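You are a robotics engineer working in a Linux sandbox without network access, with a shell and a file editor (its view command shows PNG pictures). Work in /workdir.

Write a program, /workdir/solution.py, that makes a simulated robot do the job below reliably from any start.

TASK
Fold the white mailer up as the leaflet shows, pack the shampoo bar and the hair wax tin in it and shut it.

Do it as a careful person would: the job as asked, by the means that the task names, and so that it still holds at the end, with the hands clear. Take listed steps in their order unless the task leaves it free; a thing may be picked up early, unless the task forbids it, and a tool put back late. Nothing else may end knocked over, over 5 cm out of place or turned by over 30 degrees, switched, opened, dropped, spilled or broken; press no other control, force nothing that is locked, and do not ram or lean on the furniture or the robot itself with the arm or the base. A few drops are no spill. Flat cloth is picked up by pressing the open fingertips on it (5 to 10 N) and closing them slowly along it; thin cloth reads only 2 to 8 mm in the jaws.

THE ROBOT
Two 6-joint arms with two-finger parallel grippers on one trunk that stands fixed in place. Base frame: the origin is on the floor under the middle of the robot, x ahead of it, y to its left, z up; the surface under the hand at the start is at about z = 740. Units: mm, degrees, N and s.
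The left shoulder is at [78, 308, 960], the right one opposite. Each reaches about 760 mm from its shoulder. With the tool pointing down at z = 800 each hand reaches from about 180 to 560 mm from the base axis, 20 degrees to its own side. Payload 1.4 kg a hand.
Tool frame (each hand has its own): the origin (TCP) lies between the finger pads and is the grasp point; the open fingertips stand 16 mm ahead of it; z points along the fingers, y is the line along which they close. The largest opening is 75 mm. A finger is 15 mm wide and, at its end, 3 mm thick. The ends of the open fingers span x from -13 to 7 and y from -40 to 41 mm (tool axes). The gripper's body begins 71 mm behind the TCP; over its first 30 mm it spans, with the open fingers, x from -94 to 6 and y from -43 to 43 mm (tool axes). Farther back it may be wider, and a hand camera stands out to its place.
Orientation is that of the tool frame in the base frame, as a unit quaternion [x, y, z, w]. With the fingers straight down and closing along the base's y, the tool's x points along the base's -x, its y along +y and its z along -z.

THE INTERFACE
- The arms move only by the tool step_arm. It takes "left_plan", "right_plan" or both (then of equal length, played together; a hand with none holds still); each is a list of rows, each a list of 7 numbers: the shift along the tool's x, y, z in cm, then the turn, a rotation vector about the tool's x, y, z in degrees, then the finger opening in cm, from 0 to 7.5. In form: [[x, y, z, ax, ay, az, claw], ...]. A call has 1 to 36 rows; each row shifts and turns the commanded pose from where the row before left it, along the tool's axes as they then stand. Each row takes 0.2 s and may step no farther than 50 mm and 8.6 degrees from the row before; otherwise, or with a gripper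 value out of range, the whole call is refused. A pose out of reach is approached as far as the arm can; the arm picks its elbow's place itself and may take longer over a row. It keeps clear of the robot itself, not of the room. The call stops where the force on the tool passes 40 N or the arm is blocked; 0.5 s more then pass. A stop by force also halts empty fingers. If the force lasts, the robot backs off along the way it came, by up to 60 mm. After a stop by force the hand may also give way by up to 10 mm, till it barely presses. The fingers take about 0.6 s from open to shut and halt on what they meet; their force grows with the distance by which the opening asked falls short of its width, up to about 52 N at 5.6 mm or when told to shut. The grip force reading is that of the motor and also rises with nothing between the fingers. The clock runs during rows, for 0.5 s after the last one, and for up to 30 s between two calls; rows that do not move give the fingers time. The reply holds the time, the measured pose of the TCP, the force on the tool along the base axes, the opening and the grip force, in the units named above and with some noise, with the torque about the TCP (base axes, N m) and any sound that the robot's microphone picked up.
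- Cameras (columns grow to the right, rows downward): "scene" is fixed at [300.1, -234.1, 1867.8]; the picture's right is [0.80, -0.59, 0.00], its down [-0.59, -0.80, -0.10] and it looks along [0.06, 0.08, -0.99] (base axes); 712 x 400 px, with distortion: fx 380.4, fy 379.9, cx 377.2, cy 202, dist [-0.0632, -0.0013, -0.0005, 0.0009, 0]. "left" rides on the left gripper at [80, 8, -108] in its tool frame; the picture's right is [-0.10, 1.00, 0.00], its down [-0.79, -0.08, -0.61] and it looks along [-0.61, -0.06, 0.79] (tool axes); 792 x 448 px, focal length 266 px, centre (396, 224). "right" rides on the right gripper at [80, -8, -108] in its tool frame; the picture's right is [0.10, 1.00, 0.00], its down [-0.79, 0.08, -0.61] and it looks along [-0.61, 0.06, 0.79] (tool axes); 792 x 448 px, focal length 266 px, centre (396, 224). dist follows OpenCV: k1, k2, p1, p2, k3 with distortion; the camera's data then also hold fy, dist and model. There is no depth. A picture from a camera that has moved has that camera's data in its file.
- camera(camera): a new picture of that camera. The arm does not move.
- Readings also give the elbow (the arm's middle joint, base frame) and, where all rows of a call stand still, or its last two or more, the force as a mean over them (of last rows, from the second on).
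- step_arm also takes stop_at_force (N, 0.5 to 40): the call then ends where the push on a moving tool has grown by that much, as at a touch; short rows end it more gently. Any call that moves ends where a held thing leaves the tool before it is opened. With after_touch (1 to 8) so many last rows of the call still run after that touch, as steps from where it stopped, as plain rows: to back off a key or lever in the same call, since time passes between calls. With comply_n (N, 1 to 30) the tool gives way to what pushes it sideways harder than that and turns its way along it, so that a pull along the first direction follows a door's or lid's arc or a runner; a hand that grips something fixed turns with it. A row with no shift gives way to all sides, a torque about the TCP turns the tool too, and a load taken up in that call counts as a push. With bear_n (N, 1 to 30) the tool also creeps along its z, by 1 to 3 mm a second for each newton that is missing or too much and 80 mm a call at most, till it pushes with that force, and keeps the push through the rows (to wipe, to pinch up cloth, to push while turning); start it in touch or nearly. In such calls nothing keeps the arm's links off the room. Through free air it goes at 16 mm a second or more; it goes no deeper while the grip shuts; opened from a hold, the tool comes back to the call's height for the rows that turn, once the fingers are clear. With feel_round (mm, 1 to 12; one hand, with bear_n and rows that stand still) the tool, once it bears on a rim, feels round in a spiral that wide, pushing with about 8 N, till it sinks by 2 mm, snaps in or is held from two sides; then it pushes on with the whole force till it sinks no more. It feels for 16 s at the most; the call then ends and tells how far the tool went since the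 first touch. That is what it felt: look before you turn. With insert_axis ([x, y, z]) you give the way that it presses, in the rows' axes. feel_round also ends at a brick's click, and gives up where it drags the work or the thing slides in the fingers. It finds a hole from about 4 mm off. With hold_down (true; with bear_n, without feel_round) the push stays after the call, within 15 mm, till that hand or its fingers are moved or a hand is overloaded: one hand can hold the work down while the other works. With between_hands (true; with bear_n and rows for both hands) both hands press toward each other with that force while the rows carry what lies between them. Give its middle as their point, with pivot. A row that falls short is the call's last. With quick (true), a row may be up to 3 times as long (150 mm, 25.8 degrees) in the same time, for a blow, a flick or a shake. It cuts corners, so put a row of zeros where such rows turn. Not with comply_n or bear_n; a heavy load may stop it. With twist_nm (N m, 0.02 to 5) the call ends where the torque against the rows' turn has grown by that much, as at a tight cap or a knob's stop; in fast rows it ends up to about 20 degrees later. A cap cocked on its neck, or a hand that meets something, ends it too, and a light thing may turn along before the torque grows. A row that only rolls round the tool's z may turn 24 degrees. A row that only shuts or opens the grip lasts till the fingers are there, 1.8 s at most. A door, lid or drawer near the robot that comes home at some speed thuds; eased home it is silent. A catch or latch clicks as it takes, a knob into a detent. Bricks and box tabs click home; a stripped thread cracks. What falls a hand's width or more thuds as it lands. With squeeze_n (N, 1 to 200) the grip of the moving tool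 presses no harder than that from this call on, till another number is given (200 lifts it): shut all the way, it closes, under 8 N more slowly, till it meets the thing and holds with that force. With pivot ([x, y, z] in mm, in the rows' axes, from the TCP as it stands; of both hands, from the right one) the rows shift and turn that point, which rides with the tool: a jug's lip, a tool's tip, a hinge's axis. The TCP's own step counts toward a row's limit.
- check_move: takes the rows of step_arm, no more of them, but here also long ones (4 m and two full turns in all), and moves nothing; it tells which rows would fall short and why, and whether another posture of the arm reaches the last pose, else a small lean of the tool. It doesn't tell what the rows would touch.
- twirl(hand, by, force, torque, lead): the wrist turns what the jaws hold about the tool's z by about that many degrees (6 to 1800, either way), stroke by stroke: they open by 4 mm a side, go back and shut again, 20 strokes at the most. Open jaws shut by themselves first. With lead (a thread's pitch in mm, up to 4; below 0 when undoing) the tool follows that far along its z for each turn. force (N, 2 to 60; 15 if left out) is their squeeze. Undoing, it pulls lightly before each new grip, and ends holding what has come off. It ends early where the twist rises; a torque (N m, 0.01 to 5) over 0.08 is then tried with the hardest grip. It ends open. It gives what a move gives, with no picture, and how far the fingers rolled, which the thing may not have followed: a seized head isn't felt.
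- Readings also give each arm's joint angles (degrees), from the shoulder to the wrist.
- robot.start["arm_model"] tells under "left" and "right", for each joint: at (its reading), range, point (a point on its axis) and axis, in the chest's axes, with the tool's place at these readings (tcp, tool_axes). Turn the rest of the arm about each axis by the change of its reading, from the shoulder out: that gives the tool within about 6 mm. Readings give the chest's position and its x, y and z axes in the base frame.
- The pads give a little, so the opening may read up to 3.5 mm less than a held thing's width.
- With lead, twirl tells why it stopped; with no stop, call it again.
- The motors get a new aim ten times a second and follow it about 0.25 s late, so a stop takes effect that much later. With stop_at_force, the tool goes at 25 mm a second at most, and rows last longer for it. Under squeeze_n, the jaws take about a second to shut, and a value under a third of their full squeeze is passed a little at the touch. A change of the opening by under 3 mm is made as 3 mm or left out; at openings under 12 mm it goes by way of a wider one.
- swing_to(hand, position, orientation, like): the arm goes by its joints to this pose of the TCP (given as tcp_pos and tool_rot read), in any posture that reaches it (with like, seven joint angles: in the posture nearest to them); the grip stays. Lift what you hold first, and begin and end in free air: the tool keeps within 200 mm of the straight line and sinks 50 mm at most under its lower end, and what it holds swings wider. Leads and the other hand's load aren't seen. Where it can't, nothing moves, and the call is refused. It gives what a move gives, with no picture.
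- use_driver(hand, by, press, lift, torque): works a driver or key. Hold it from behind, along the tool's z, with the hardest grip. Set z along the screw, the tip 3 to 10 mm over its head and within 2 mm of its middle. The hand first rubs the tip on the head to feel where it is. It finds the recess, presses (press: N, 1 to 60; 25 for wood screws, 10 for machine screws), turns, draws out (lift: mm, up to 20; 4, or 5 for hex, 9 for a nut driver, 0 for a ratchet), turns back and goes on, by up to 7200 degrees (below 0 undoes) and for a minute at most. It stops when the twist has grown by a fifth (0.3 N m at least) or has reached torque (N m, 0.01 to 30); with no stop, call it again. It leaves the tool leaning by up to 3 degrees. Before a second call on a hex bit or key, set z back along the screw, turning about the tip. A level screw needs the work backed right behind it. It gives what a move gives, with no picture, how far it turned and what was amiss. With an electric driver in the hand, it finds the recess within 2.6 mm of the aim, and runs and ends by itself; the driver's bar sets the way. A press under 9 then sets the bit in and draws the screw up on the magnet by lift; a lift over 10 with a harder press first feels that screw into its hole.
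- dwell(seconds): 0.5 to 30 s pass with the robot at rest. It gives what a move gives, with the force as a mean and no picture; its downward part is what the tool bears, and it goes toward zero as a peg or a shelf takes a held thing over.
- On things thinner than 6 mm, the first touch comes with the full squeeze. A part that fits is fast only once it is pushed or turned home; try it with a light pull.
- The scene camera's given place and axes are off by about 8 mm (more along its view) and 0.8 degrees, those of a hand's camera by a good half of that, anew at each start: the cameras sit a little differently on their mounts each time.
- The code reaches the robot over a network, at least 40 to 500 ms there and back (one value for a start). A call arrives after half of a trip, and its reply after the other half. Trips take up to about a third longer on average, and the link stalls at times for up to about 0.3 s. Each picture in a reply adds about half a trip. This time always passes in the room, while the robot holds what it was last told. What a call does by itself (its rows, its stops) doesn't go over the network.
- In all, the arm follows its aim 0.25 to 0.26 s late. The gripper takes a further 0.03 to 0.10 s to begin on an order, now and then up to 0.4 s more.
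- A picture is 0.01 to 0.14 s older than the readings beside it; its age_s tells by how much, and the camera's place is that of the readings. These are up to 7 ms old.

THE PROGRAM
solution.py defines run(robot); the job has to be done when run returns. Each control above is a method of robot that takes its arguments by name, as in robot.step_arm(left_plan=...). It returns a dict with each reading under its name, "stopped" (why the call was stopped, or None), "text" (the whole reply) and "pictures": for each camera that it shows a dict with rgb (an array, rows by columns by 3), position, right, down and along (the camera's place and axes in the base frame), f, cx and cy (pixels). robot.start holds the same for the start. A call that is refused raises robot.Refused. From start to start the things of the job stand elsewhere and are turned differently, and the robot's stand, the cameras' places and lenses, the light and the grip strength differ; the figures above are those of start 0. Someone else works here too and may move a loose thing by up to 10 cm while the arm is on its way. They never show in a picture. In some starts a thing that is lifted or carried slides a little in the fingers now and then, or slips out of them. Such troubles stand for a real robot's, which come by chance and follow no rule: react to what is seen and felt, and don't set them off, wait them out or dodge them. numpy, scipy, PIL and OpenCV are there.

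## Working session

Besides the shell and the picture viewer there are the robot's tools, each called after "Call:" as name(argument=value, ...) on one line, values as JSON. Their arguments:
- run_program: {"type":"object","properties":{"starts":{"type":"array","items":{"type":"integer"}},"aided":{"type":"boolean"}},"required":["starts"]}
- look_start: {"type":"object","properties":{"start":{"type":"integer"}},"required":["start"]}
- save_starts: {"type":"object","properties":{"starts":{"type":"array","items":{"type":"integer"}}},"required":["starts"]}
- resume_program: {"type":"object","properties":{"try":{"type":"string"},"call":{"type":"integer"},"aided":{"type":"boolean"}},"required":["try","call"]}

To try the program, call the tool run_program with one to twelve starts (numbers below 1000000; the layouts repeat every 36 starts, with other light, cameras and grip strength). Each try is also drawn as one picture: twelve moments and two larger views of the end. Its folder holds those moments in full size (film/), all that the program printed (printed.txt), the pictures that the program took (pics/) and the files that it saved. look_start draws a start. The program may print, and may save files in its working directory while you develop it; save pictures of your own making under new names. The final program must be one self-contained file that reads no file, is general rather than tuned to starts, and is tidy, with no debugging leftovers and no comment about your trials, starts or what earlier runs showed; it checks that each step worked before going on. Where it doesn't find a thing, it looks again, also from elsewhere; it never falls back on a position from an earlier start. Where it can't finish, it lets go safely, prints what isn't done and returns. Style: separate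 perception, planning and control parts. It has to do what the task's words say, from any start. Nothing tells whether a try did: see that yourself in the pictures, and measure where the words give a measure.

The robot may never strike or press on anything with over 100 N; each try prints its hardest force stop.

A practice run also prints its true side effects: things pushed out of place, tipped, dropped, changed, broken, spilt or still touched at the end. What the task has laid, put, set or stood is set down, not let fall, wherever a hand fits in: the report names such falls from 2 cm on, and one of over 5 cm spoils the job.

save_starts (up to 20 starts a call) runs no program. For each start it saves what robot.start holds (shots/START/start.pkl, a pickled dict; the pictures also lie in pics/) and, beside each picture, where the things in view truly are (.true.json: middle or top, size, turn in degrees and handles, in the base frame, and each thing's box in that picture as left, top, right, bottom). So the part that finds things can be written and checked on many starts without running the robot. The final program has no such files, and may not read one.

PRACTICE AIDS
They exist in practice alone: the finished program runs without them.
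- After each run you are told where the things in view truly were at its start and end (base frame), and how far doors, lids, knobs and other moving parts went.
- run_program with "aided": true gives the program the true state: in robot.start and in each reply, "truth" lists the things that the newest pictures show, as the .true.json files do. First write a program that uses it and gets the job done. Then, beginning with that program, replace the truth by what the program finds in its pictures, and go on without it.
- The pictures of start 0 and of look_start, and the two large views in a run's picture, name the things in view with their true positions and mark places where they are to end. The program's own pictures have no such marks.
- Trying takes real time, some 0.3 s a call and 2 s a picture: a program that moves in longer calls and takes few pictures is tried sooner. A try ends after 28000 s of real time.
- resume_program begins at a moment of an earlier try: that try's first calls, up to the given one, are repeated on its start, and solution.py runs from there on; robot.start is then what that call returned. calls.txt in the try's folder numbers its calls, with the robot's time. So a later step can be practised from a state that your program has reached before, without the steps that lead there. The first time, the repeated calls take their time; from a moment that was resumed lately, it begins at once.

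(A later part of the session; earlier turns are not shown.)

```bash
cd /workdir; ls; ls dev; wc -l dev/*.py; cat mk.sh; cat dev/a_geom.py
```

```text
__pycache__
dev
mk.sh
pics
runs
shots
solution.py
start0
tmp
a_geom.py
b_percept.py
c_plan.py
d_control.py
dbg.py
e1.py
e2.py
e3.py
e4.py
e5.py
e6.py
fit0.py
head.py
kin.py
lib0.py
mo.py
model.py
mont.py
tail.py
viz.py
y_dev.py
  234 dev/a_geom.py
  334 dev/b_percept.py
   56 dev/c_plan.py
  144 dev/d_control.py
   32 dev/dbg.py
   22 dev/e1.py
   28 dev/e2.py
   27 dev/e3.py
   15 dev/e4.py
   24 dev/e5.py
   16 dev/e6.py
   56 dev/fit0.py
    1 dev/head.py
   47 dev/kin.py
   43 dev/lib0.py
   22 dev/mo.py
  123 dev/model.py
   18 dev/mont.py
    2 dev/tail.py
   18 dev/viz.py
  147 dev/y_dev.py
 1409 total
#!/bin/sh
cd /workdir; cat dev/head.py dev/a_geom.py dev/b_percept.py dev/c_plan.py dev/d_control.py dev/dbg.py dev/y_dev.py "$@" dev/tail.py > solution.py; python3 -m py_compile solution.py
"""Folds a roll-end mailer from its flat blank, packs two things in it and shuts it, with two arms."""
import cv2
import numpy as np
from scipy.spatial.transform import Rotation

HANDS = ('left', 'right')
X, Y, UP = np.eye(3)
TIP = np.array([3.0, 0.0, 16.0])


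# ---------------------------------------------------------------- geometry

def unit(v):
    v = np.asarray(v, float)
    return v / np.linalg.norm(v)


def rotv(v):
    """Rotation matrix of a rotation vector (radians)."""
    x, y, z = v
    a = np.sqrt(x * x + y * y + z * z)
    if a < 1e-12:
        return np.eye(3)
    K = np.array([[0, -z, y], [z, 0, -x], [-y, x, 0]]) / a
    return np.eye(3) + np.sin(a) * K + (1 - np.cos(a)) * K @ K


def logr(R):
    """Rotation vector (radians) of a rotation matrix."""
    v = np.array([R[2, 1] - R[1, 2], R[0, 2] - R[2, 0], R[1, 0] - R[0, 1]]) / 2
    s, c = np.linalg.norm(v), (np.trace(R) - 1) / 2
    if c < -0.9:
        return Rotation.from_matrix(R).as_rotvec()
    return v * (np.arctan2(s, c) / s if s > 1e-9 else 1.0)


def turn(axis, degrees):
    return rotv(unit(axis) * np.radians(degrees))


def frame(z, x):
    """Axes with z as given and x as near to the given one as can be."""
    z = unit(z)
    x = np.asarray(x, float)
    x = unit(x - z * (x @ z))
    return np.column_stack([x, np.cross(z, x), z])


def hom(R=None, t=None):
    T = np.eye(4)
    if R is not None:
        T[:3, :3] = R
    if t is not None:
        T[:3, 3] = t
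    return T


def inv(T):
    return hom(T[:3, :3].T, -T[:3, :3].T @ T[:3, 3])


def apply(T, X):
    return np.asarray(X, float) @ T[:3, :3].T + T[:3, 3]


def blend(A, B, u):
    """The pose at the fraction u of the way from A to B."""
    return hom(A[:3, :3] @ rotv(u * logr(A[:3, :3].T @ B[:3, :3])), A[:3, 3] + u * (B[:3, 3] - A[:3, 3]))


def apart(A, B):
    """Distance (mm) and angle (degrees) between two poses."""
    return np.linalg.norm(A[:3, 3] - B[:3, 3]), np.degrees(np.linalg.norm(logr(A[:3, :3].T @ B[:3, :3])))


def wrap(degrees):
    return (degrees + 180) % 360 - 180


def inside(outline, xy):
    """Which of the points lie in the polygon."""
    P = np.asarray(outline, float)
    Q = np.roll(P, -1, 0)
    x, y = xy[..., 0, None], xy[..., 1, None]
    dy = np.where(Q[:, 1] == P[:, 1], 1e-9, Q[:, 1] - P[:, 1])
    crossed = ((P[:, 1] > y) != (Q[:, 1] > y)) & (x < P[:, 0] + (y - P[:, 1]) * (Q[:, 0] - P[:, 0]) / dy)
    return crossed.sum(-1) % 2 == 1


# ---------------------------------------------------------------- the mailer
# Its frame: origin in the middle of the floor panel, x to its right, y toward the lid, z up.

CARD = 3.0
TABLE = 740.0


def mirror(points):
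    return [(-x, y) for x, y in points][::-1]


def arc(cx, cy, r, first, last, n=5):
    return [(cx + r * np.cos(a), cy + r * np.sin(a)) for a in np.radians(np.linspace(first, last, n))]


def panel_table():
    """name -> (parent, a point of its crease, direction away from the crease, outline), on the flat blank."""
    tuck = [(67.5, 212)] + arc(50.5, 248.7, 17, 0, 90)
    ear = [(80, 54.8), (124, 54.8), (127.3, 58), (127.3, 95.3), (103, 108.7), (80, 110.5)]
    table = {
        'floor': (None, (0, 0), (0, 1), [(83.2, -51.5), (83.2, 51.5), (-83.2, 51.5), (-83.2, -51.5)]),
        'front': ('floor', (0, -51.5), (0, -1),
                  [(-80, -51.5), (-80, -112)] + arc(0, -112, 9.5, 180, 0) + [(80, -112), (80, -51.5)]),
        'back': ('floor', (0, 51.5), (0, 1), [(80, 51.5), (80, 112.5), (-80, 112.5), (-80, 51.5)]),
        'lid': ('back', (0, 112.5), (0, 1), [(72.1, 112.5), (72.1, 212), (-72.1, 212), (-72.1, 112.5)]),
        'tuck': ('lid', (0, 212), (0, 1), tuck + mirror(tuck)),
    }
    sides = {
        'outer': ('floor', 83.2, [(83.2, -53), (144.3, -53), (144.3, 53), (83.2, 53)]),
        'top': ('outer', 144.3, [(144.3, -49), (151.1, -49), (151.1, 49), (144.3, 49)]),
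        'inner': ('top', 151.1, [(151.1, -49), (209.8, -46), (209.8, 46), (151.1, 49)]),
        'backear': ('back', 80, ear),
        'frontear': ('front', 80, [(x, -y) for x, y in ear][::-1]),
        'wing': ('lid', 72.1, [(72.1, 114.5), (85, 117.8), (97, 124.5), (110, 137.5), (123.5, 156),
                               (123.5, 187.5), (72.1, 204)]),
    }
    for tag, s in (('R', 1), ('L', -1)):
        for name, (parent, x, outline) in sides.items():
            table[name + tag] = (parent + tag if parent in sides else parent, (s * x, 0), (s, 0),
                                 outline if s > 0 else mirror(outline))
    return table


PANELS = panel_table()
NAMES = list(PANELS)
FOLDS = NAMES[1:]


def panel_poses(angles):
    """Pose of each panel in the mailer's frame, for crease angles in degrees."""
    poses = {'floor': np.eye(4)}
    for name in FOLDS:
        parent, point, out, _ = PANELS[name]
        R = turn((out[1], -out[0], 0), angles.get(name, 0))
        c = np.array([*point, 0.0])
        poses[name] = poses[parent] @ hom(R, c - R @ c)
    return poses


def carried_by(name):
    """The panel and all that hang on it."""
    return [name] + [m for child in FOLDS if PANELS[child][0] == name for m in carried_by(child)]


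# ---------------------------------------------------------------- the arms

def slab(x0, x1, y0, y1, z):
    return [(x, y, z) for x in (x0, x1) for y in (y0, y1)]


def hand_hulls(hand, opening):
    """Corners of convex pieces that make up a hand, in its tool frame."""
    cuts = [slab(-1, 7, 0, 1.6, 16), slab(-21, 7, 0, 6, -10), slab(-40, 7, 0, 16, -32),
            slab(-62, 7, 0, 23, -47), slab(-90, 7, 0, 23, -53), slab(-90, 7, 0, 23, -70)]
    hulls = [(np.array(a + b) + [0, opening / 2, 0]) * [1, s, 1] for s in (1, -1) for a, b in zip(cuts, cuts[1:])]
    hulls.append(np.array(slab(-94, 7, -43, 43, -62) + slab(-94, 7, -43, 43, -95)))
    hulls.append(np.array([(x, y, z) for x, y in arc(-44, 0, 33, 0, 315, 8) for z in (-95, -200)]))
    y = 8 if hand == 'left' else -8
    hulls.append(np.array(slab(-15, 80, y - 7, y + 7, -112) + slab(-15, 80, y - 7, y + 7, -128)))
    hulls.append(np.array(slab(72, 104, y - 15, y + 15, -102) + slab(72, 104, y - 15, y + 15, -134)))
    return [h.astype(float) for h in hulls]


def camera_mount(hand):
    s = 1 if hand == 'left' else -1
    return hom(frame([-0.6092, -0.0596 * s, 0.7908], [-0.0974 * s, 0.9952, 0]), [79.8, 7.8 * s, -108.2])


class Chain:
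    """Kinematics of one arm; angles in radians, without the joint that does not move."""
    MOVING = [0, 1, 3, 4, 5, 6]

    def __init__(self, start, hand):
        model = start['arm_model'][hand]
        chest = np.array(start['chest position'], float)
        self.at = np.radians(model['at'])[self.MOVING]
        self.limits = np.radians(model['range'])[self.MOVING]
        self.points = np.array(model['point'])[self.MOVING] + chest
        self.axes = np.array([unit(a) for a in np.array(model['axis'])[self.MOVING]])
        x, _, z = model['tool_axes']
        self.tool = hom(frame(z, x), np.array(model['tcp']) + chest)

    def links(self, q):
        """Pose of the tool, and a point and the direction of each joint's axis."""
        R, t = np.eye(3), np.zeros(3)
        points, axes = np.empty((6, 3)), np.empty((6, 3))
        for i in range(6):
            points[i], axes[i] = R @ self.points[i] + t, R @ self.axes[i]
            R = R @ rotv(self.axes[i] * (q[i] - self.at[i]))
            t = points[i] - R @ self.points[i]
        return hom(R, t) @ self.tool, points, axes

    def forward(self, q):
        return self.links(q)[0]

    def jacobian(self, q):
        T, points, axes = self.links(q)
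        return np.vstack([np.cross(axes, T[:3, 3] - points).T, axes.T])

    def solve(self, goal, q, steps=40):
        """Joint angles for a pose, from a guess, and what is left of the error (mm)."""
        for _ in range(steps):
            T, points, axes = self.links(q)
            e = np.r_[goal[:3, 3] - T[:3, 3], 200 * logr(goal[:3, :3] @ T[:3, :3].T)]
            if e @ e < 0.01:
                break
            J = np.vstack([np.cross(axes, T[:3, 3] - points).T, 200 * axes.T])
            dq = np.linalg.solve(J.T @ J + 25 * np.eye(6), J.T @ e)
            q = np.clip(q + dq * min(1, 0.3 / np.abs(dq).max()), *self.limits.T)
        return q, np.linalg.norm(e)

    def margin(self, q):
        """Degrees that are left to the nearest joint limit."""
        return np.degrees(min((q - self.limits[:, 0]).min(), (self.limits[:, 1] - q).min()))


class Reading:
    """What a reply tells about one arm."""

    def __init__(self, reply, hand):
        self.pose = hom(Rotation.from_quat(reply[hand + '_tool_rot']).as_matrix(), reply[hand + '_tcp_pos'])
        self.q = np.radians(reply[hand + '_joint angles'])[Chain.MOVING]
        self.opening = float(reply[hand + '_gripper_width'])
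        self.force = np.array(reply[hand + '_force'], float)
```

```bash
cd /workdir; cat dev/b_percept.py
```

```text
# ---------------------------------------------------------------- perception

class View:
    """One picture, with its lens and the arms' readings at that time."""

    def __init__(self, name, picture, readings):
        self.name, self.readings = name, readings
        self.nominal = hom(frame(picture['along'], picture['right']), picture['position'])
        self.f = np.array([picture['f'], picture.get('fy', picture['f'])], float)
        self.c = np.array([picture['cx'], picture['cy']], float) - 0.5
        self.dist = picture.get('dist')
        self.rgb = cv2.GaussianBlur(np.asarray(picture['rgb'], np.float32), (0, 0), 0.7)
        self.blue = np.ascontiguousarray(self.rgb[..., 2])

    def pixels(self, Y):
        """Pixels of points that are given in the camera's frame."""
        xy = Y[..., :2] / np.maximum(Y[..., 2:], 1.0)
        if self.dist is not None:
            k1, k2, p1, p2, k3 = self.dist
            x, y = xy[..., 0], xy[..., 1]
            r2 = np.minimum(x * x + y * y, 2.5)
            s = 1 + r2 * (k1 + r2 * (k2 + r2 * k3))
            xy = np.stack([x * s + 2 * p1 * x * y + p2 * (r2 + 2 * x * x),
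                           y * s + p1 * (r2 + 2 * y * y) + 2 * p2 * x * y], -1)
        return xy * self.f + self.c

    def within(self, uv, margin=3):
        h, w = self.blue.shape
        u, v = uv[..., 0], uv[..., 1]
        return (u > margin) & (u < w - 1 - margin) & (v > margin) & (v < h - 1 - margin)

    @staticmethod
    def sample(image, uv):
        grid = np.clip(uv, -1e4, 1e4).astype(np.float32).reshape(-1, uv.shape[-2], 2)
        values = cv2.remap(image, grid[..., 0], grid[..., 1], cv2.INTER_LINEAR, borderMode=cv2.BORDER_REPLICATE)
        return values.reshape(uv.shape[:-1] + image.shape[2:])


def find_fingertip(view, uv, up):
    """Pixel of the end of a dark finger that points along 'up' and is expected at uv, or None."""
    side = np.array([-up[1], up[0]])
    a, b = np.arange(-40, 28, 0.25), np.arange(-30, 30.1, 0.25)
    grey = view.sample(view.rgb.max(2), uv + a[:, None, None] * up + b[None, :, None] * side)
    dark = np.percentile(grey[a < -26], 8)
    if np.percentile(grey[a > 14], 10) < 1.6 * dark + 10:
        return None
    labels = cv2.connectedComponents((grey < (dark + np.percentile(grey[a > 0], 35)) / 2).astype(np.uint8))[1]
    root = labels[np.searchsorted(a, -30)]
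    if not root.any():
        return None
    finger = labels == np.bincount(root[root > 0]).argmax()
    width = finger.sum(1) * 0.25
    end = np.nonzero(width > 1.5)[0].max()
    if a[end] > 24 or end < 40 or width[end - 16] > 14:
        return None
    last = finger[end - 10:end - 2]
    return uv + a[end] * up + (last * b).sum() / last.sum() * side


def edge_samples(step=5.0):
    """Points along the panels' borders: place, outward direction, panel, and the panel across a crease or -1."""
    rows = []
    for name, (parent, _, _, outline) in PANELS.items():
        corners = np.array(outline, float)
        joined = [m for m in NAMES if m == parent or PANELS[m][0] == name]
        for a, b in zip(corners, np.roll(corners, -1, 0)):
            d = unit(b - a)
            out = np.array([d[1], -d[0]])
            n = max(1, round(np.linalg.norm(b - a) / step))
            for u in (np.arange(n) + 0.5) / n:
                p = a + u * (b - a)
                across = [NAMES.index(m) for m in joined if inside(PANELS[m][3], p + 0.5 * out)]
                rows.append([*p, 0, *out, 0, NAMES.index(name), across[0] if across else -1])
    rows = np.array(rows)
    return rows[:, :3], rows[:, 3:6], rows[:, 6].astype(int), rows[:, 7].astype(int)


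EDGE_AT, EDGE_OUT, EDGE_PANEL, EDGE_ACROSS = edge_samples()
MOVES_WITH = np.array([[m in carried_by(f) for f in FOLDS] for m in NAMES])


def first_panel(poses, eye, points, skip):
    """For rays from the eye through the points: where each first meets a panel (1 at the point), else inf."""
    nearest = np.full(len(points), np.inf)
    for i, name in enumerate(NAMES):
        back = inv(poses[i])
        e, d = apply(back, eye), (points - eye) @ back[:3, :3].T
        t = (np.copysign(CARD / 2, e[2]) - e[2]) / np.where(np.abs(d[:, 2]) < 1e-9, 1e-9, d[:, 2])
        hit = (t > 0) & (skip != i) & inside(PANELS[name][3], e[:2] + t[:, None] * d[:, :2])
        nearest = np.where(hit, np.minimum(nearest, t), nearest)
    return nearest


class Outline:
    """The mailer's edges as a camera should see them."""

    def __init__(self, view, camera, box, angles, hidden):
        local = panel_poses(angles)
        self.poses = poses = np.array([box @ local[n] for n in NAMES])
        eye = camera[:3, 3]
        R, t = poses[EDGE_PANEL, :3, :3], poses[EDGE_PANEL, :3, 3]
        height = ((eye - poses[:, :3, 3]) * poses[:, :3, 2]).sum(1)
        face = np.sign(height)
        normal = R[:, :, 2] * face[EDGE_PANEL, None]
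        X = np.einsum('nij,nj->ni', R, EDGE_AT) + t + normal * CARD / 2
        out = np.einsum('nij,nj->ni', R, EDGE_OUT)
        ray = X - eye
        distance = np.linalg.norm(ray, axis=1)
        ray /= distance[:, None]
        to_camera = inv(camera)
        Y = apply(to_camera, X)
        uv = view.pixels(Y)
        tangent = view.pixels(apply(to_camera, X + 0.5 * np.cross(normal, out))) - uv
        n = tangent[:, ::-1] * [1, -1] / (np.linalg.norm(tangent, axis=1, keepdims=True) + 1e-9)
        spread = ((view.pixels(apply(to_camera, X + 0.5 * out)) - uv) * n).sum(1) * 2
        n *= np.sign(spread)[:, None]
        cut = EDGE_ACROSS < 0
        keep = (Y[:, 2] > 25) & view.within(uv) & (np.abs(spread) > 0.12) & ((normal * ray).sum(1) < -0.15)
        keep &= cut | (face[EDGE_ACROSS] != face[EDGE_PANEL])
        keep &= view.sample(hidden, uv) > distance
        k = np.nonzero(keep)[0]
        own = EDGE_PANEL[k]
        lean = (3.0 / np.abs(spread[k]))[:, None] * out[k]
        free = first_panel(poses, eye, X[k] - np.minimum(1, 3 / np.linalg.norm(lean, axis=1))[:, None] * lean, own)
        beyond = first_panel(poses, eye, X[k] + 1.5 * lean, own)
        seen = free > 1 - 2.0 / distance[k]
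        core = cut[k] & (-(out[k] * ray[k]).sum(1) * CARD * view.f[0] / distance[k] > 1.2)
        clear = np.isinf(beyond)
        level = np.abs(beyond - 1) * distance[k] < 2.0
        use = seen & (clear | ((beyond > 1) & ~level))
        k = k[use]
        self.index, self.panel = k, EDGE_PANEL[k]
        self.X, self.Y, self.uv, self.n = X[k], Y[k], uv[k], n[k]
        self.falls = (clear | core)[use]

    def evidence(self, view, reach):
        """Offsets across the edges (px) and how much each looks like the border of white card."""
        s = np.arange(-reach - 3, reach + 3.1, 0.5)
        line = view.sample(view.blue, self.uv[:, None] + s[None, :, None] * self.n[:, None])
        drop = (line[:, 4:-8] - line[:, 8:-4]) / (line[:, 4:-8] + 10)
        white = np.percentile(view.blue, 97)
        card = np.clip((np.minimum(line[:, 1:-11], line[:, 3:-9]) / white - 0.3) / 0.2, 0, 1)
        return s[6:-6], card * np.where(self.falls[:, None], drop, np.abs(drop))

    def match(self, view, reach):
        """For each edge point: the offset of the edge in the picture (px), and whether there is one."""
        s, strength = self.evidence(view, reach)
        peak = np.zeros(strength.shape, bool)
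        peak[:, 1:-1] = (strength[:, 1:-1] >= strength[:, :-2]) & (strength[:, 1:-1] > strength[:, 2:])
        peak &= strength > np.where(self.falls, 0.06, 0.035)[:, None]
        score = peak * np.minimum(strength, 0.2) * np.exp(-0.5 * (s / (0.7 * reach)) ** 2)
        i, k = np.arange(len(score)), np.clip(score.argmax(1), 1, len(s) - 2)
        a, b, c = strength[i, k - 1], strength[i, k], strength[i, k + 1]
        return s[k] + 0.5 * np.clip(0.5 * (a - c) / np.minimum(a - 2 * b + c, -1e-6), -1, 1), score[i, k] > 0


class Belief:
    """Joint estimate of the arms' and cameras' errors, the mailer's pose and its crease angles."""
    ARM = np.r_[np.radians([0.5, 0.5, 0.7, 2.5, 2.0, 3.0] + [0.4] * 6 + [0.7] * 4), 8, 8, 3,
                np.radians([0.45] * 3), 3, 3, 6]
    SCENE = np.r_[np.radians([0.8] * 3), 8, 8, 16]
    JITTER = np.r_[np.radians([0.15] * 3), 0.6, 0.6, 0.6]
    PART = {'left': slice(0, 25), 'right': slice(25, 50), 'scene': slice(50, 56)}
    BOX, ANGLES = slice(56, 62), slice(62, 62 + len(FOLDS))
    TIP_CORNER = np.array([6.0, 0.8, 15.0])

    def __init__(self, chains):
        self.chains = chains
        box = np.r_[500, 500, 0.5, 0.001, 0.001, 3]
        self.P = np.diag(np.r_[self.ARM, self.ARM, self.SCENE, box, [0.1] * len(FOLDS)] ** 2)
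        self.x = np.zeros(len(self.P))
        self.x[self.BOX][2] = TABLE + CARD / 2

    def tool(self, hand, pose, q, x=None):
        """Where a hand truly is when it reads this pose and these joint angles."""
        e, chain = (self.x if x is None else x)[self.PART[hand]], self.chains[hand]
        T, points, axes = chain.links(q)
        dq = e[:6] + e[6:12] * (q - np.radians([0, 45, 90, 45, 90, 0]))
        dq[1:5] += e[12:16] * np.cross(axes, T[:3, 3] - points)[1:5, 2] / 300
        return hom(t=e[16:19]) @ chain.forward(q + dq) @ inv(T) @ pose

    def reading_for(self, hand, goal, q):
        """The pose that a hand has to read to be truly at the goal, its joint angles, and the shortfall."""
        pose = goal
        for _ in range(3):
            q, short = self.chains[hand].solve(pose, q)
            pose = inv(self.tool(hand, np.eye(4), q)) @ goal
        q, short = self.chains[hand].solve(pose, q)
        return pose, q, short

    def mount(self, name, x):
        e = x[self.PART[name]][-6:]
        return hom(rotv(e[:3]), e[3:])

    def camera(self, view, x=None):
        x = self.x if x is None else x
        if view.name == 'scene':
            return view.nominal @ self.mount('scene', x)
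        reading = view.readings[view.name]
        return self.tool(view.name, reading.pose, reading.q, x) @ camera_mount(view.name) @ self.mount(view.name, x)

    def box(self, x=None):
        b = (self.x if x is None else x)[self.BOX]
        return hom(rotv([b[3], b[4], 0]) @ rotv([0, 0, b[5]]), b[:3])

    def angles(self, x=None):
        return dict(zip(FOLDS, (self.x if x is None else x)[self.ANGLES]))

    def reset(self, i, value, sigma):
        self.P[i, :] = self.P[:, i] = 0
        self.x[i], self.P[i, i] = value, sigma ** 2

    def place_box(self, x, y, yaw, sigma, sigma_yaw):
        i = self.BOX.start
        self.reset(i, x, sigma)
        self.reset(i + 1, y, sigma)
        self.reset(i + 5, np.radians(yaw), np.radians(sigma_yaw))

    def loosen_box(self, sigma, sigma_yaw):
        i = self.BOX.start + np.array([0, 1, 5])
        self.P[i, i] += np.array([sigma, sigma, np.radians(sigma_yaw)]) ** 2

    def expect(self, sigma, **angles):
        for name, value in angles.items():
            self.reset(self.ANGLES.start + FOLDS.index(name), value, sigma)

    def correct(self, J, residual, sigma):
        gain = self.P @ J.T @ np.linalg.inv(J @ self.P @ J.T + sigma ** 2 * np.eye(len(J)))
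        self.x = self.x + gain @ residual
        self.P = self.P - gain @ J @ self.P
        self.P = (self.P + self.P.T) / 2

    def derivative(self, function, part):
        """Numeric derivative of a function of the state, for one part of the state."""
        at = function(self.x)
        J = np.zeros((len(at), len(self.x)))
        for i in range(part.start, part.stop):
            x = self.x.copy()
            x[i] += 1e-4
            J[:, i] = (function(x) - at) / 1e-4
        return at, J

    def see_fingertips(self, view):
        """Ties a hand's camera to its open fingertips; tells whether both were found."""
        hand = view.name
        tips = np.array([(self.TIP_CORNER + [0, view.readings[hand].opening / 2, 0]) * [1, s, 1] for s in (-1, 1)])

        def project(x, points=tips):
            return view.pixels(apply(inv(camera_mount(hand) @ self.mount(hand, x)), points)).ravel()

        ends, roots = project(self.x).reshape(2, 2), project(self.x, tips - [0, 0, 16]).reshape(2, 2)
        found = [find_fingertip(view, e, unit(e - r)) for e, r in zip(ends, roots)]
        if found[0] is None or found[1] is None:
            return False
        at, J = self.derivative(project, self.PART[hand])
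        residual = np.concatenate(found) - at
        if residual @ np.linalg.solve(J @ self.P @ J.T + np.eye(4), residual) > 25:
            return False
        self.correct(J, residual, 0.5)
        return True

    def robot_depth(self, view, camera):
        """For each pixel the distance of the nearest piece of a hand or forearm, with some room round it."""
        depth = np.full(view.blue.shape, 1e6, np.float32)
        pieces = []
        for hand, reading in view.readings.items():
            T = inv(camera) @ self.tool(hand, reading.pose, reading.q)
            hulls = hand_hulls(hand, reading.opening)
            pieces += [apply(T, h) for h in (hulls[:-2] if hand == view.name else hulls)]
            if hand != view.name:
                joints = apply(inv(camera), self.chains[hand].links(reading.q)[1])
                ball = 45 * np.array([[1, 0, 0], [0, 1, 0], [0.7, 0.7, 0], [0.7, -0.7, 0]])
                ball = np.vstack([ball, -ball])
                pieces += [np.vstack([a + ball, b + ball]) for a, b in zip(joints[1:], joints[2:])]
        for Y in sorted(pieces, key=lambda p: -np.linalg.norm(p, axis=1).min()):
            if (Y[:, 2] > 15).sum() > 2:
                hull = cv2.convexHull(np.clip(view.pixels(Y[Y[:, 2] > 15]), -5e3, 5e3).astype(np.int32))
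                cv2.fillConvexPoly(depth, hull, float(np.linalg.norm(Y, axis=1).min()))
        return cv2.erode(depth, np.ones((9, 9), np.uint8))

    def edge_jacobians(self, view, camera, edges, x):
        """How the edge points move across their edges with the camera's pose and with the mailer's state."""
        Y = edges.Y
        g = np.stack([((view.pixels(Y + 0.1 * d) - edges.uv) * edges.n).sum(1) * 10 for d in np.eye(3)], 1)
        by_camera = -np.hstack([np.cross(Y, g), g])
        g = g @ camera[:3, :3].T
        by_state = np.zeros((len(Y), len(x)))
        by_state[:, self.BOX] = np.hstack([g, np.cross(edges.X - x[self.BOX][:3], g)])
        for j, name in enumerate(FOLDS):
            _, point, out, _ = PANELS[name]
            T = edges.poses[j + 1]
            swing = np.cross(T[:3, :3] @ [out[1], -out[0], 0], edges.X - apply(T, [*point, 0]))
            by_state[:, self.ANGLES.start + j] = np.radians((swing * g).sum(1)) * MOVES_WITH[edges.panel, j]
        return by_camera, by_state

    def see_mailer(self, view, reaches=(10, 6, 4, 3, 3), least=0.55):
        """Fits the mailer's edges in a picture; returns the share of them that were found, by panel and in all."""
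        n = len(self.x)
        base = self.camera(view)

        def shift(x):
            D = inv(base) @ self.camera(view, x)
            return np.r_[logr(D[:3, :3]), D[:3, 3]]

        link = self.derivative(shift, self.PART[view.name])[1]
        prior = np.zeros((n + 6, n + 6))
        prior[:n, :n] = np.linalg.inv(self.P)
        prior[n:, n:] = np.diag(self.JITTER ** -2.0)
        start = np.r_[self.x, np.zeros(6)]
        z = start.copy()
        for reach in reaches:
            camera = self.camera(view, z[:n]) @ hom(rotv(z[n:n + 3]), z[n + 3:])
            edges = Outline(view, camera, self.box(z[:n]), self.angles(z[:n]), self.robot_depth(view, camera))
            if len(edges.index) < 12:
                return {'all': 0.0}
            offset, found = edges.match(view, reach)
            by_camera, by_state = self.edge_jacobians(view, camera, edges, z[:n])
            J = np.hstack([by_state + by_camera @ link, by_camera])
            step = np.zeros(n + 6)
            for i in range(6):
                scale = max(0.7, reach / (2.0 + i))
                w = found / (1 + ((offset - J @ step) / scale) ** 2) ** (1 if i < 2 else 2) / max(1, reach / 4) ** 2
                information = prior + (J * w[:, None]).T @ J
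                step = np.linalg.solve(information, (J * w[:, None]).T @ offset - prior @ (z - start))
            z += step
        good = found & (np.abs(offset - J @ step) < 1.5)
        shares = {NAMES[i]: good[edges.panel == i].mean() for i in set(edges.panel) if (edges.panel == i).sum() > 3}
        shares['all'] = good.mean() if good.sum() > 20 else 0.0
        if shares['all'] >= least:
            self.x, self.P = z[:n], np.linalg.inv(information)[:n, :n]
            self.P = (self.P + self.P.T) / 2
        return shares
```

```bash
cd /workdir; cat dev/c_plan.py dev/d_control.py
```

```text
# ---------------------------------------------------------------- planning

class Aim:
    """Where a hand is to be, how wide, and the load that it is to put on what it touches (N, N mm at the TCP)."""

    def __init__(self, pose, opening, load=None):
        self.pose, self.opening = pose, opening
        self.load = np.zeros(6) if load is None else load

    def toward(self, other, u):
        return Aim(blend(self.pose, other.pose, u), self.opening + u * (other.opening - self.opening),
                   self.load + u * (other.load - self.load))

    def shifted(self, by):
        return Aim(hom(t=by) @ self.pose, self.opening, self.load)

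    def opened(self, opening):
        return Aim(self.pose, opening, self.load)

    def pushing(self, force, tip=TIP):
        return Aim(self.pose, self.opening, np.r_[force, np.cross(self.pose[:3, :3] @ tip, force)])

    def within(self, T):
        """This aim, given in the frame T, in the frame that T is given in."""
        return Aim(T @ self.pose, self.opening, (self.load.reshape(2, 3) @ T[:3, :3].T).ravel())


def tip_at(R, point, opening=0.0, tip=TIP):
    """The aim that puts a point of the hand, turned by R, at a place."""
    return Aim(hom(R, np.asarray(point, float) - R @ np.asarray(tip, float)), opening)


def leaning(toward, degrees):
    """Direction of fingers that point down and lean with their tips toward a level direction."""
    a = np.radians(degrees)
    return unit([*toward[:2], 0]) * np.sin(a) - UP * np.cos(a)


def pad_frame(normal, along, camera):
    """Tool axes with the pads across the normal, the fingers near 'along' and the camera on the given side."""
    y = unit(normal)
    z = unit(along - y * (y @ along))
    x = np.cross(y, z)
    return frame(z, x if x @ np.asarray(camera, float) > 0 else -x)


def on_panel(name, point, angles):
    """Where a point of the flat blank (z from the card's middle) comes to lie, with z from the table."""
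    return apply(panel_poses(angles)[name], point) + UP * CARD / 2


def panel_axes(name, angles):
    """The directions away from a panel's crease and out of its inner face."""
    R = panel_poses(angles)[name][:3, :3]
    return R @ [*PANELS[name][2], 0], R[:, 2]

# ---------------------------------------------------------------- control

class Arm:
    """One arm's command, and what has been learnt about how its soft, sticky joints follow it."""
    STIFFNESS = 1000 * np.array([80, 80, 80, 11, 11.5, 10])
    CENTRE = np.array([350.0, 0.0, 800.0])
    FRICTION, SAG = slice(6, 12), slice(12, 18)
    SAG_SIGMA = np.radians(0.15)

    def __init__(self, chain):
        self.chain = chain
        self.x = np.r_[np.zeros(6), np.radians([0.25] * 6), np.zeros(6)]
        self.P = np.diag(np.r_[np.zeros(6), np.radians([0.07] * 6), [self.SAG_SIGMA] * 6] ** 2)
        self.command = self.q = self.way = self.aim = None

    def start_over(self, reading, aim):
        """Takes the place where the hand stands as its command, which is then known only roughly."""
        self.command, self.q, self.way, self.aim = reading.pose, reading.q, np.zeros(6), aim
        spread = np.linalg.inv(self.lever(reading.pose)) @ self.chain.jacobian(reading.q) * np.radians(0.45)
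        self.P[:6] = self.P[:, :6] = 0
        self.P[:6, :6] = spread @ spread.T

    def lever(self, pose):
        """How a small shift and turn about CENTRE moves a pose."""
        A = np.eye(6)
        A[:3, 3:] = np.cross(np.eye(3), pose[:3, 3] - self.CENTRE).T
        return A

    def command_for(self, pose, q, way, load):
        """What to ask of the joints so that they come to a pose, moving the given way and under a load."""
        lead = way * self.x[self.FRICTION] - self.x[self.SAG] + self.chain.jacobian(q).T @ load / self.STIFFNESS
        return self.chain.forward(q + lead) @ inv(self.chain.forward(q)) @ pose

    def advance(self, aim, command, q, way):
        keep = np.exp(-np.degrees(np.abs(q - self.q).max()) / 40)
        self.x[self.SAG] *= keep
        self.P[self.SAG] *= keep
        self.P[:, self.SAG] *= keep
        self.P[self.SAG, self.SAG] += (1 - keep ** 2) * self.SAG_SIGMA ** 2 * np.eye(6)
        self.aim, self.command, self.q, self.way = aim, command, q, way

    def learn(self, reading):
        """Learns from where the free hand has come to rest."""
        J = self.chain.jacobian(reading.q)
        H = np.hstack([self.lever(reading.pose), -J * self.way, J])
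        off = np.r_[reading.pose[:3, 3] - self.command[:3, 3], logr(reading.pose[:3, :3] @ self.command[:3, :3].T)]
        residual = off - H @ self.x
        noise = np.radians(0.08 + 0.15 * (1 - np.abs(self.way)))
        S = H @ self.P @ H.T + (J * noise ** 2) @ J.T + np.diag([0.02] * 3 + [1e-6] * 3)
        if residual @ np.linalg.solve(S, residual) > 60:
            return
        gain = self.P @ H.T @ np.linalg.inv(S)
        self.x += gain @ residual
        self.P -= gain @ H @ self.P
        R = rotv(self.x[3:6])
        self.command = hom(R, self.x[:3] + self.CENTRE - R @ self.CENTRE) @ self.command
        self.x[:6] = 0


class Rig:
    """The arms and cameras, moved and read in true poses."""

    def __init__(self, robot):
        self.robot = robot
        self.chains = {h: Chain(robot.start, h) for h in HANDS}
        self.belief = Belief(self.chains)
        self.arms = {h: Arm(self.chains[h]) for h in HANDS}
        self.take(robot.start)
        for hand in HANDS:
            self.arms[hand].start_over(self.readings[hand], Aim(self.tool(hand), self.readings[hand].opening))

    def take(self, reply):
        self.readings = {h: Reading(reply, h) for h in HANDS}

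    def tool(self, hand):
        """Where the hand is."""
        return self.belief.tool(hand, self.readings[hand].pose, self.readings[hand].q)

    def aim(self, hand):
        return self.arms[hand].aim

    def look(self, camera):
        return View(camera, self.robot.camera(camera=camera)['pictures'][camera], self.readings)

    def next_row(self, hand, last, aim):
        """The row that leads on to an aim, and the state after it: aim, command, joint angles, their way."""
        _, command, q, way = last
        pose, q_new, _ = self.belief.reading_for(hand, aim.pose, q)
        way = np.clip(way + np.degrees(q_new - q) / 0.1, -1, 1)
        D = inv(command) @ self.arms[hand].command_for(pose, q_new, way, aim.load)
        spin = logr(D[:3, :3])
        spin *= min(1, np.radians(8.5) / (np.linalg.norm(spin) + 1e-12))
        shift = D[:3, 3] * min(1, 49 / (np.linalg.norm(D[:3, 3]) + 1e-12))
        row = [float(v) for v in (*shift / 10, *np.degrees(spin), np.clip(aim.opening, 0, 75) / 10)]
        return row, (aim, command @ hom(rotv(spin), shift), q_new, way)

    def rows(self, paths, step, swing):
        """Cuts paths of equal length into short steps: for each hand a list of rows with the states after them."""
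        rows = {h: [(None, (a.aim, a.command, a.q, a.way))] for h, a in self.arms.items() if h in paths}
        for goals in zip(*paths.values()):
            legs = {h: (rows[h][-1][1][0], goal) for h, goal in zip(paths, goals)}
            n = 1
            for begin, goal in legs.values():
                far, turned = apart(begin.pose, goal.pose)
                n = max(n, far / step, turned / swing, np.abs(goal.load - begin.load)[:3].max() / 1.5)
            n = int(np.ceil(n))
            for h, (begin, goal) in legs.items():
                for i in range(n):
                    rows[h].append(self.next_row(h, rows[h][-1][1], begin.toward(goal, (i + 1) / n)))
        return {h: r[1:] for h, r in rows.items()}

    def play(self, paths, step=20.0, swing=6.0, rest=0, free=False, **options):
        """Takes the hands through lists of aims of equal length; tells whether they got through."""
        rows = self.rows(paths, step, swing)
        for r in rows.values():
            r += [([0.0] * 6 + r[-1][0][6:], r[-1][1])] * (rest + free)
        for i in range(0, len(next(iter(rows.values()))), 36):
            part = {h: r[i:i + 36] for h, r in rows.items()}
            reply = self.robot.step_arm(**{h + '_plan': [row for row, _ in r] for h, r in part.items()}, **options)
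            self.take(reply)
            for h, r in part.items():
                self.arms[h].advance(*r[-1][1])
            if reply['stopped'] or 'short' in reply['text']:
                for h in rows:
                    self.arms[h].start_over(self.readings[h], Aim(self.tool(h), self.aim(h).opening))
                return False
        if free:
            for h in rows:
                self.arms[h].learn(self.readings[h])
        return True

    def move(self, hand, *aims, **options):
        return self.play({hand: aims}, **options)

    def place(self, hand, *aims, within=1.0, **options):
        """Moves a free hand, and corrects it till its fingertips are that near (mm) to the last aim."""
        through = self.move(hand, *aims, free=True, **options)
        for _ in range(3):
            if not through or np.linalg.norm(apply(self.tool(hand), TIP) - apply(aims[-1].pose, TIP)) < within:
                break
            self.arms[hand].q = self.readings[hand].q
            through = self.move(hand, aims[-1], free=True)
        return through
```

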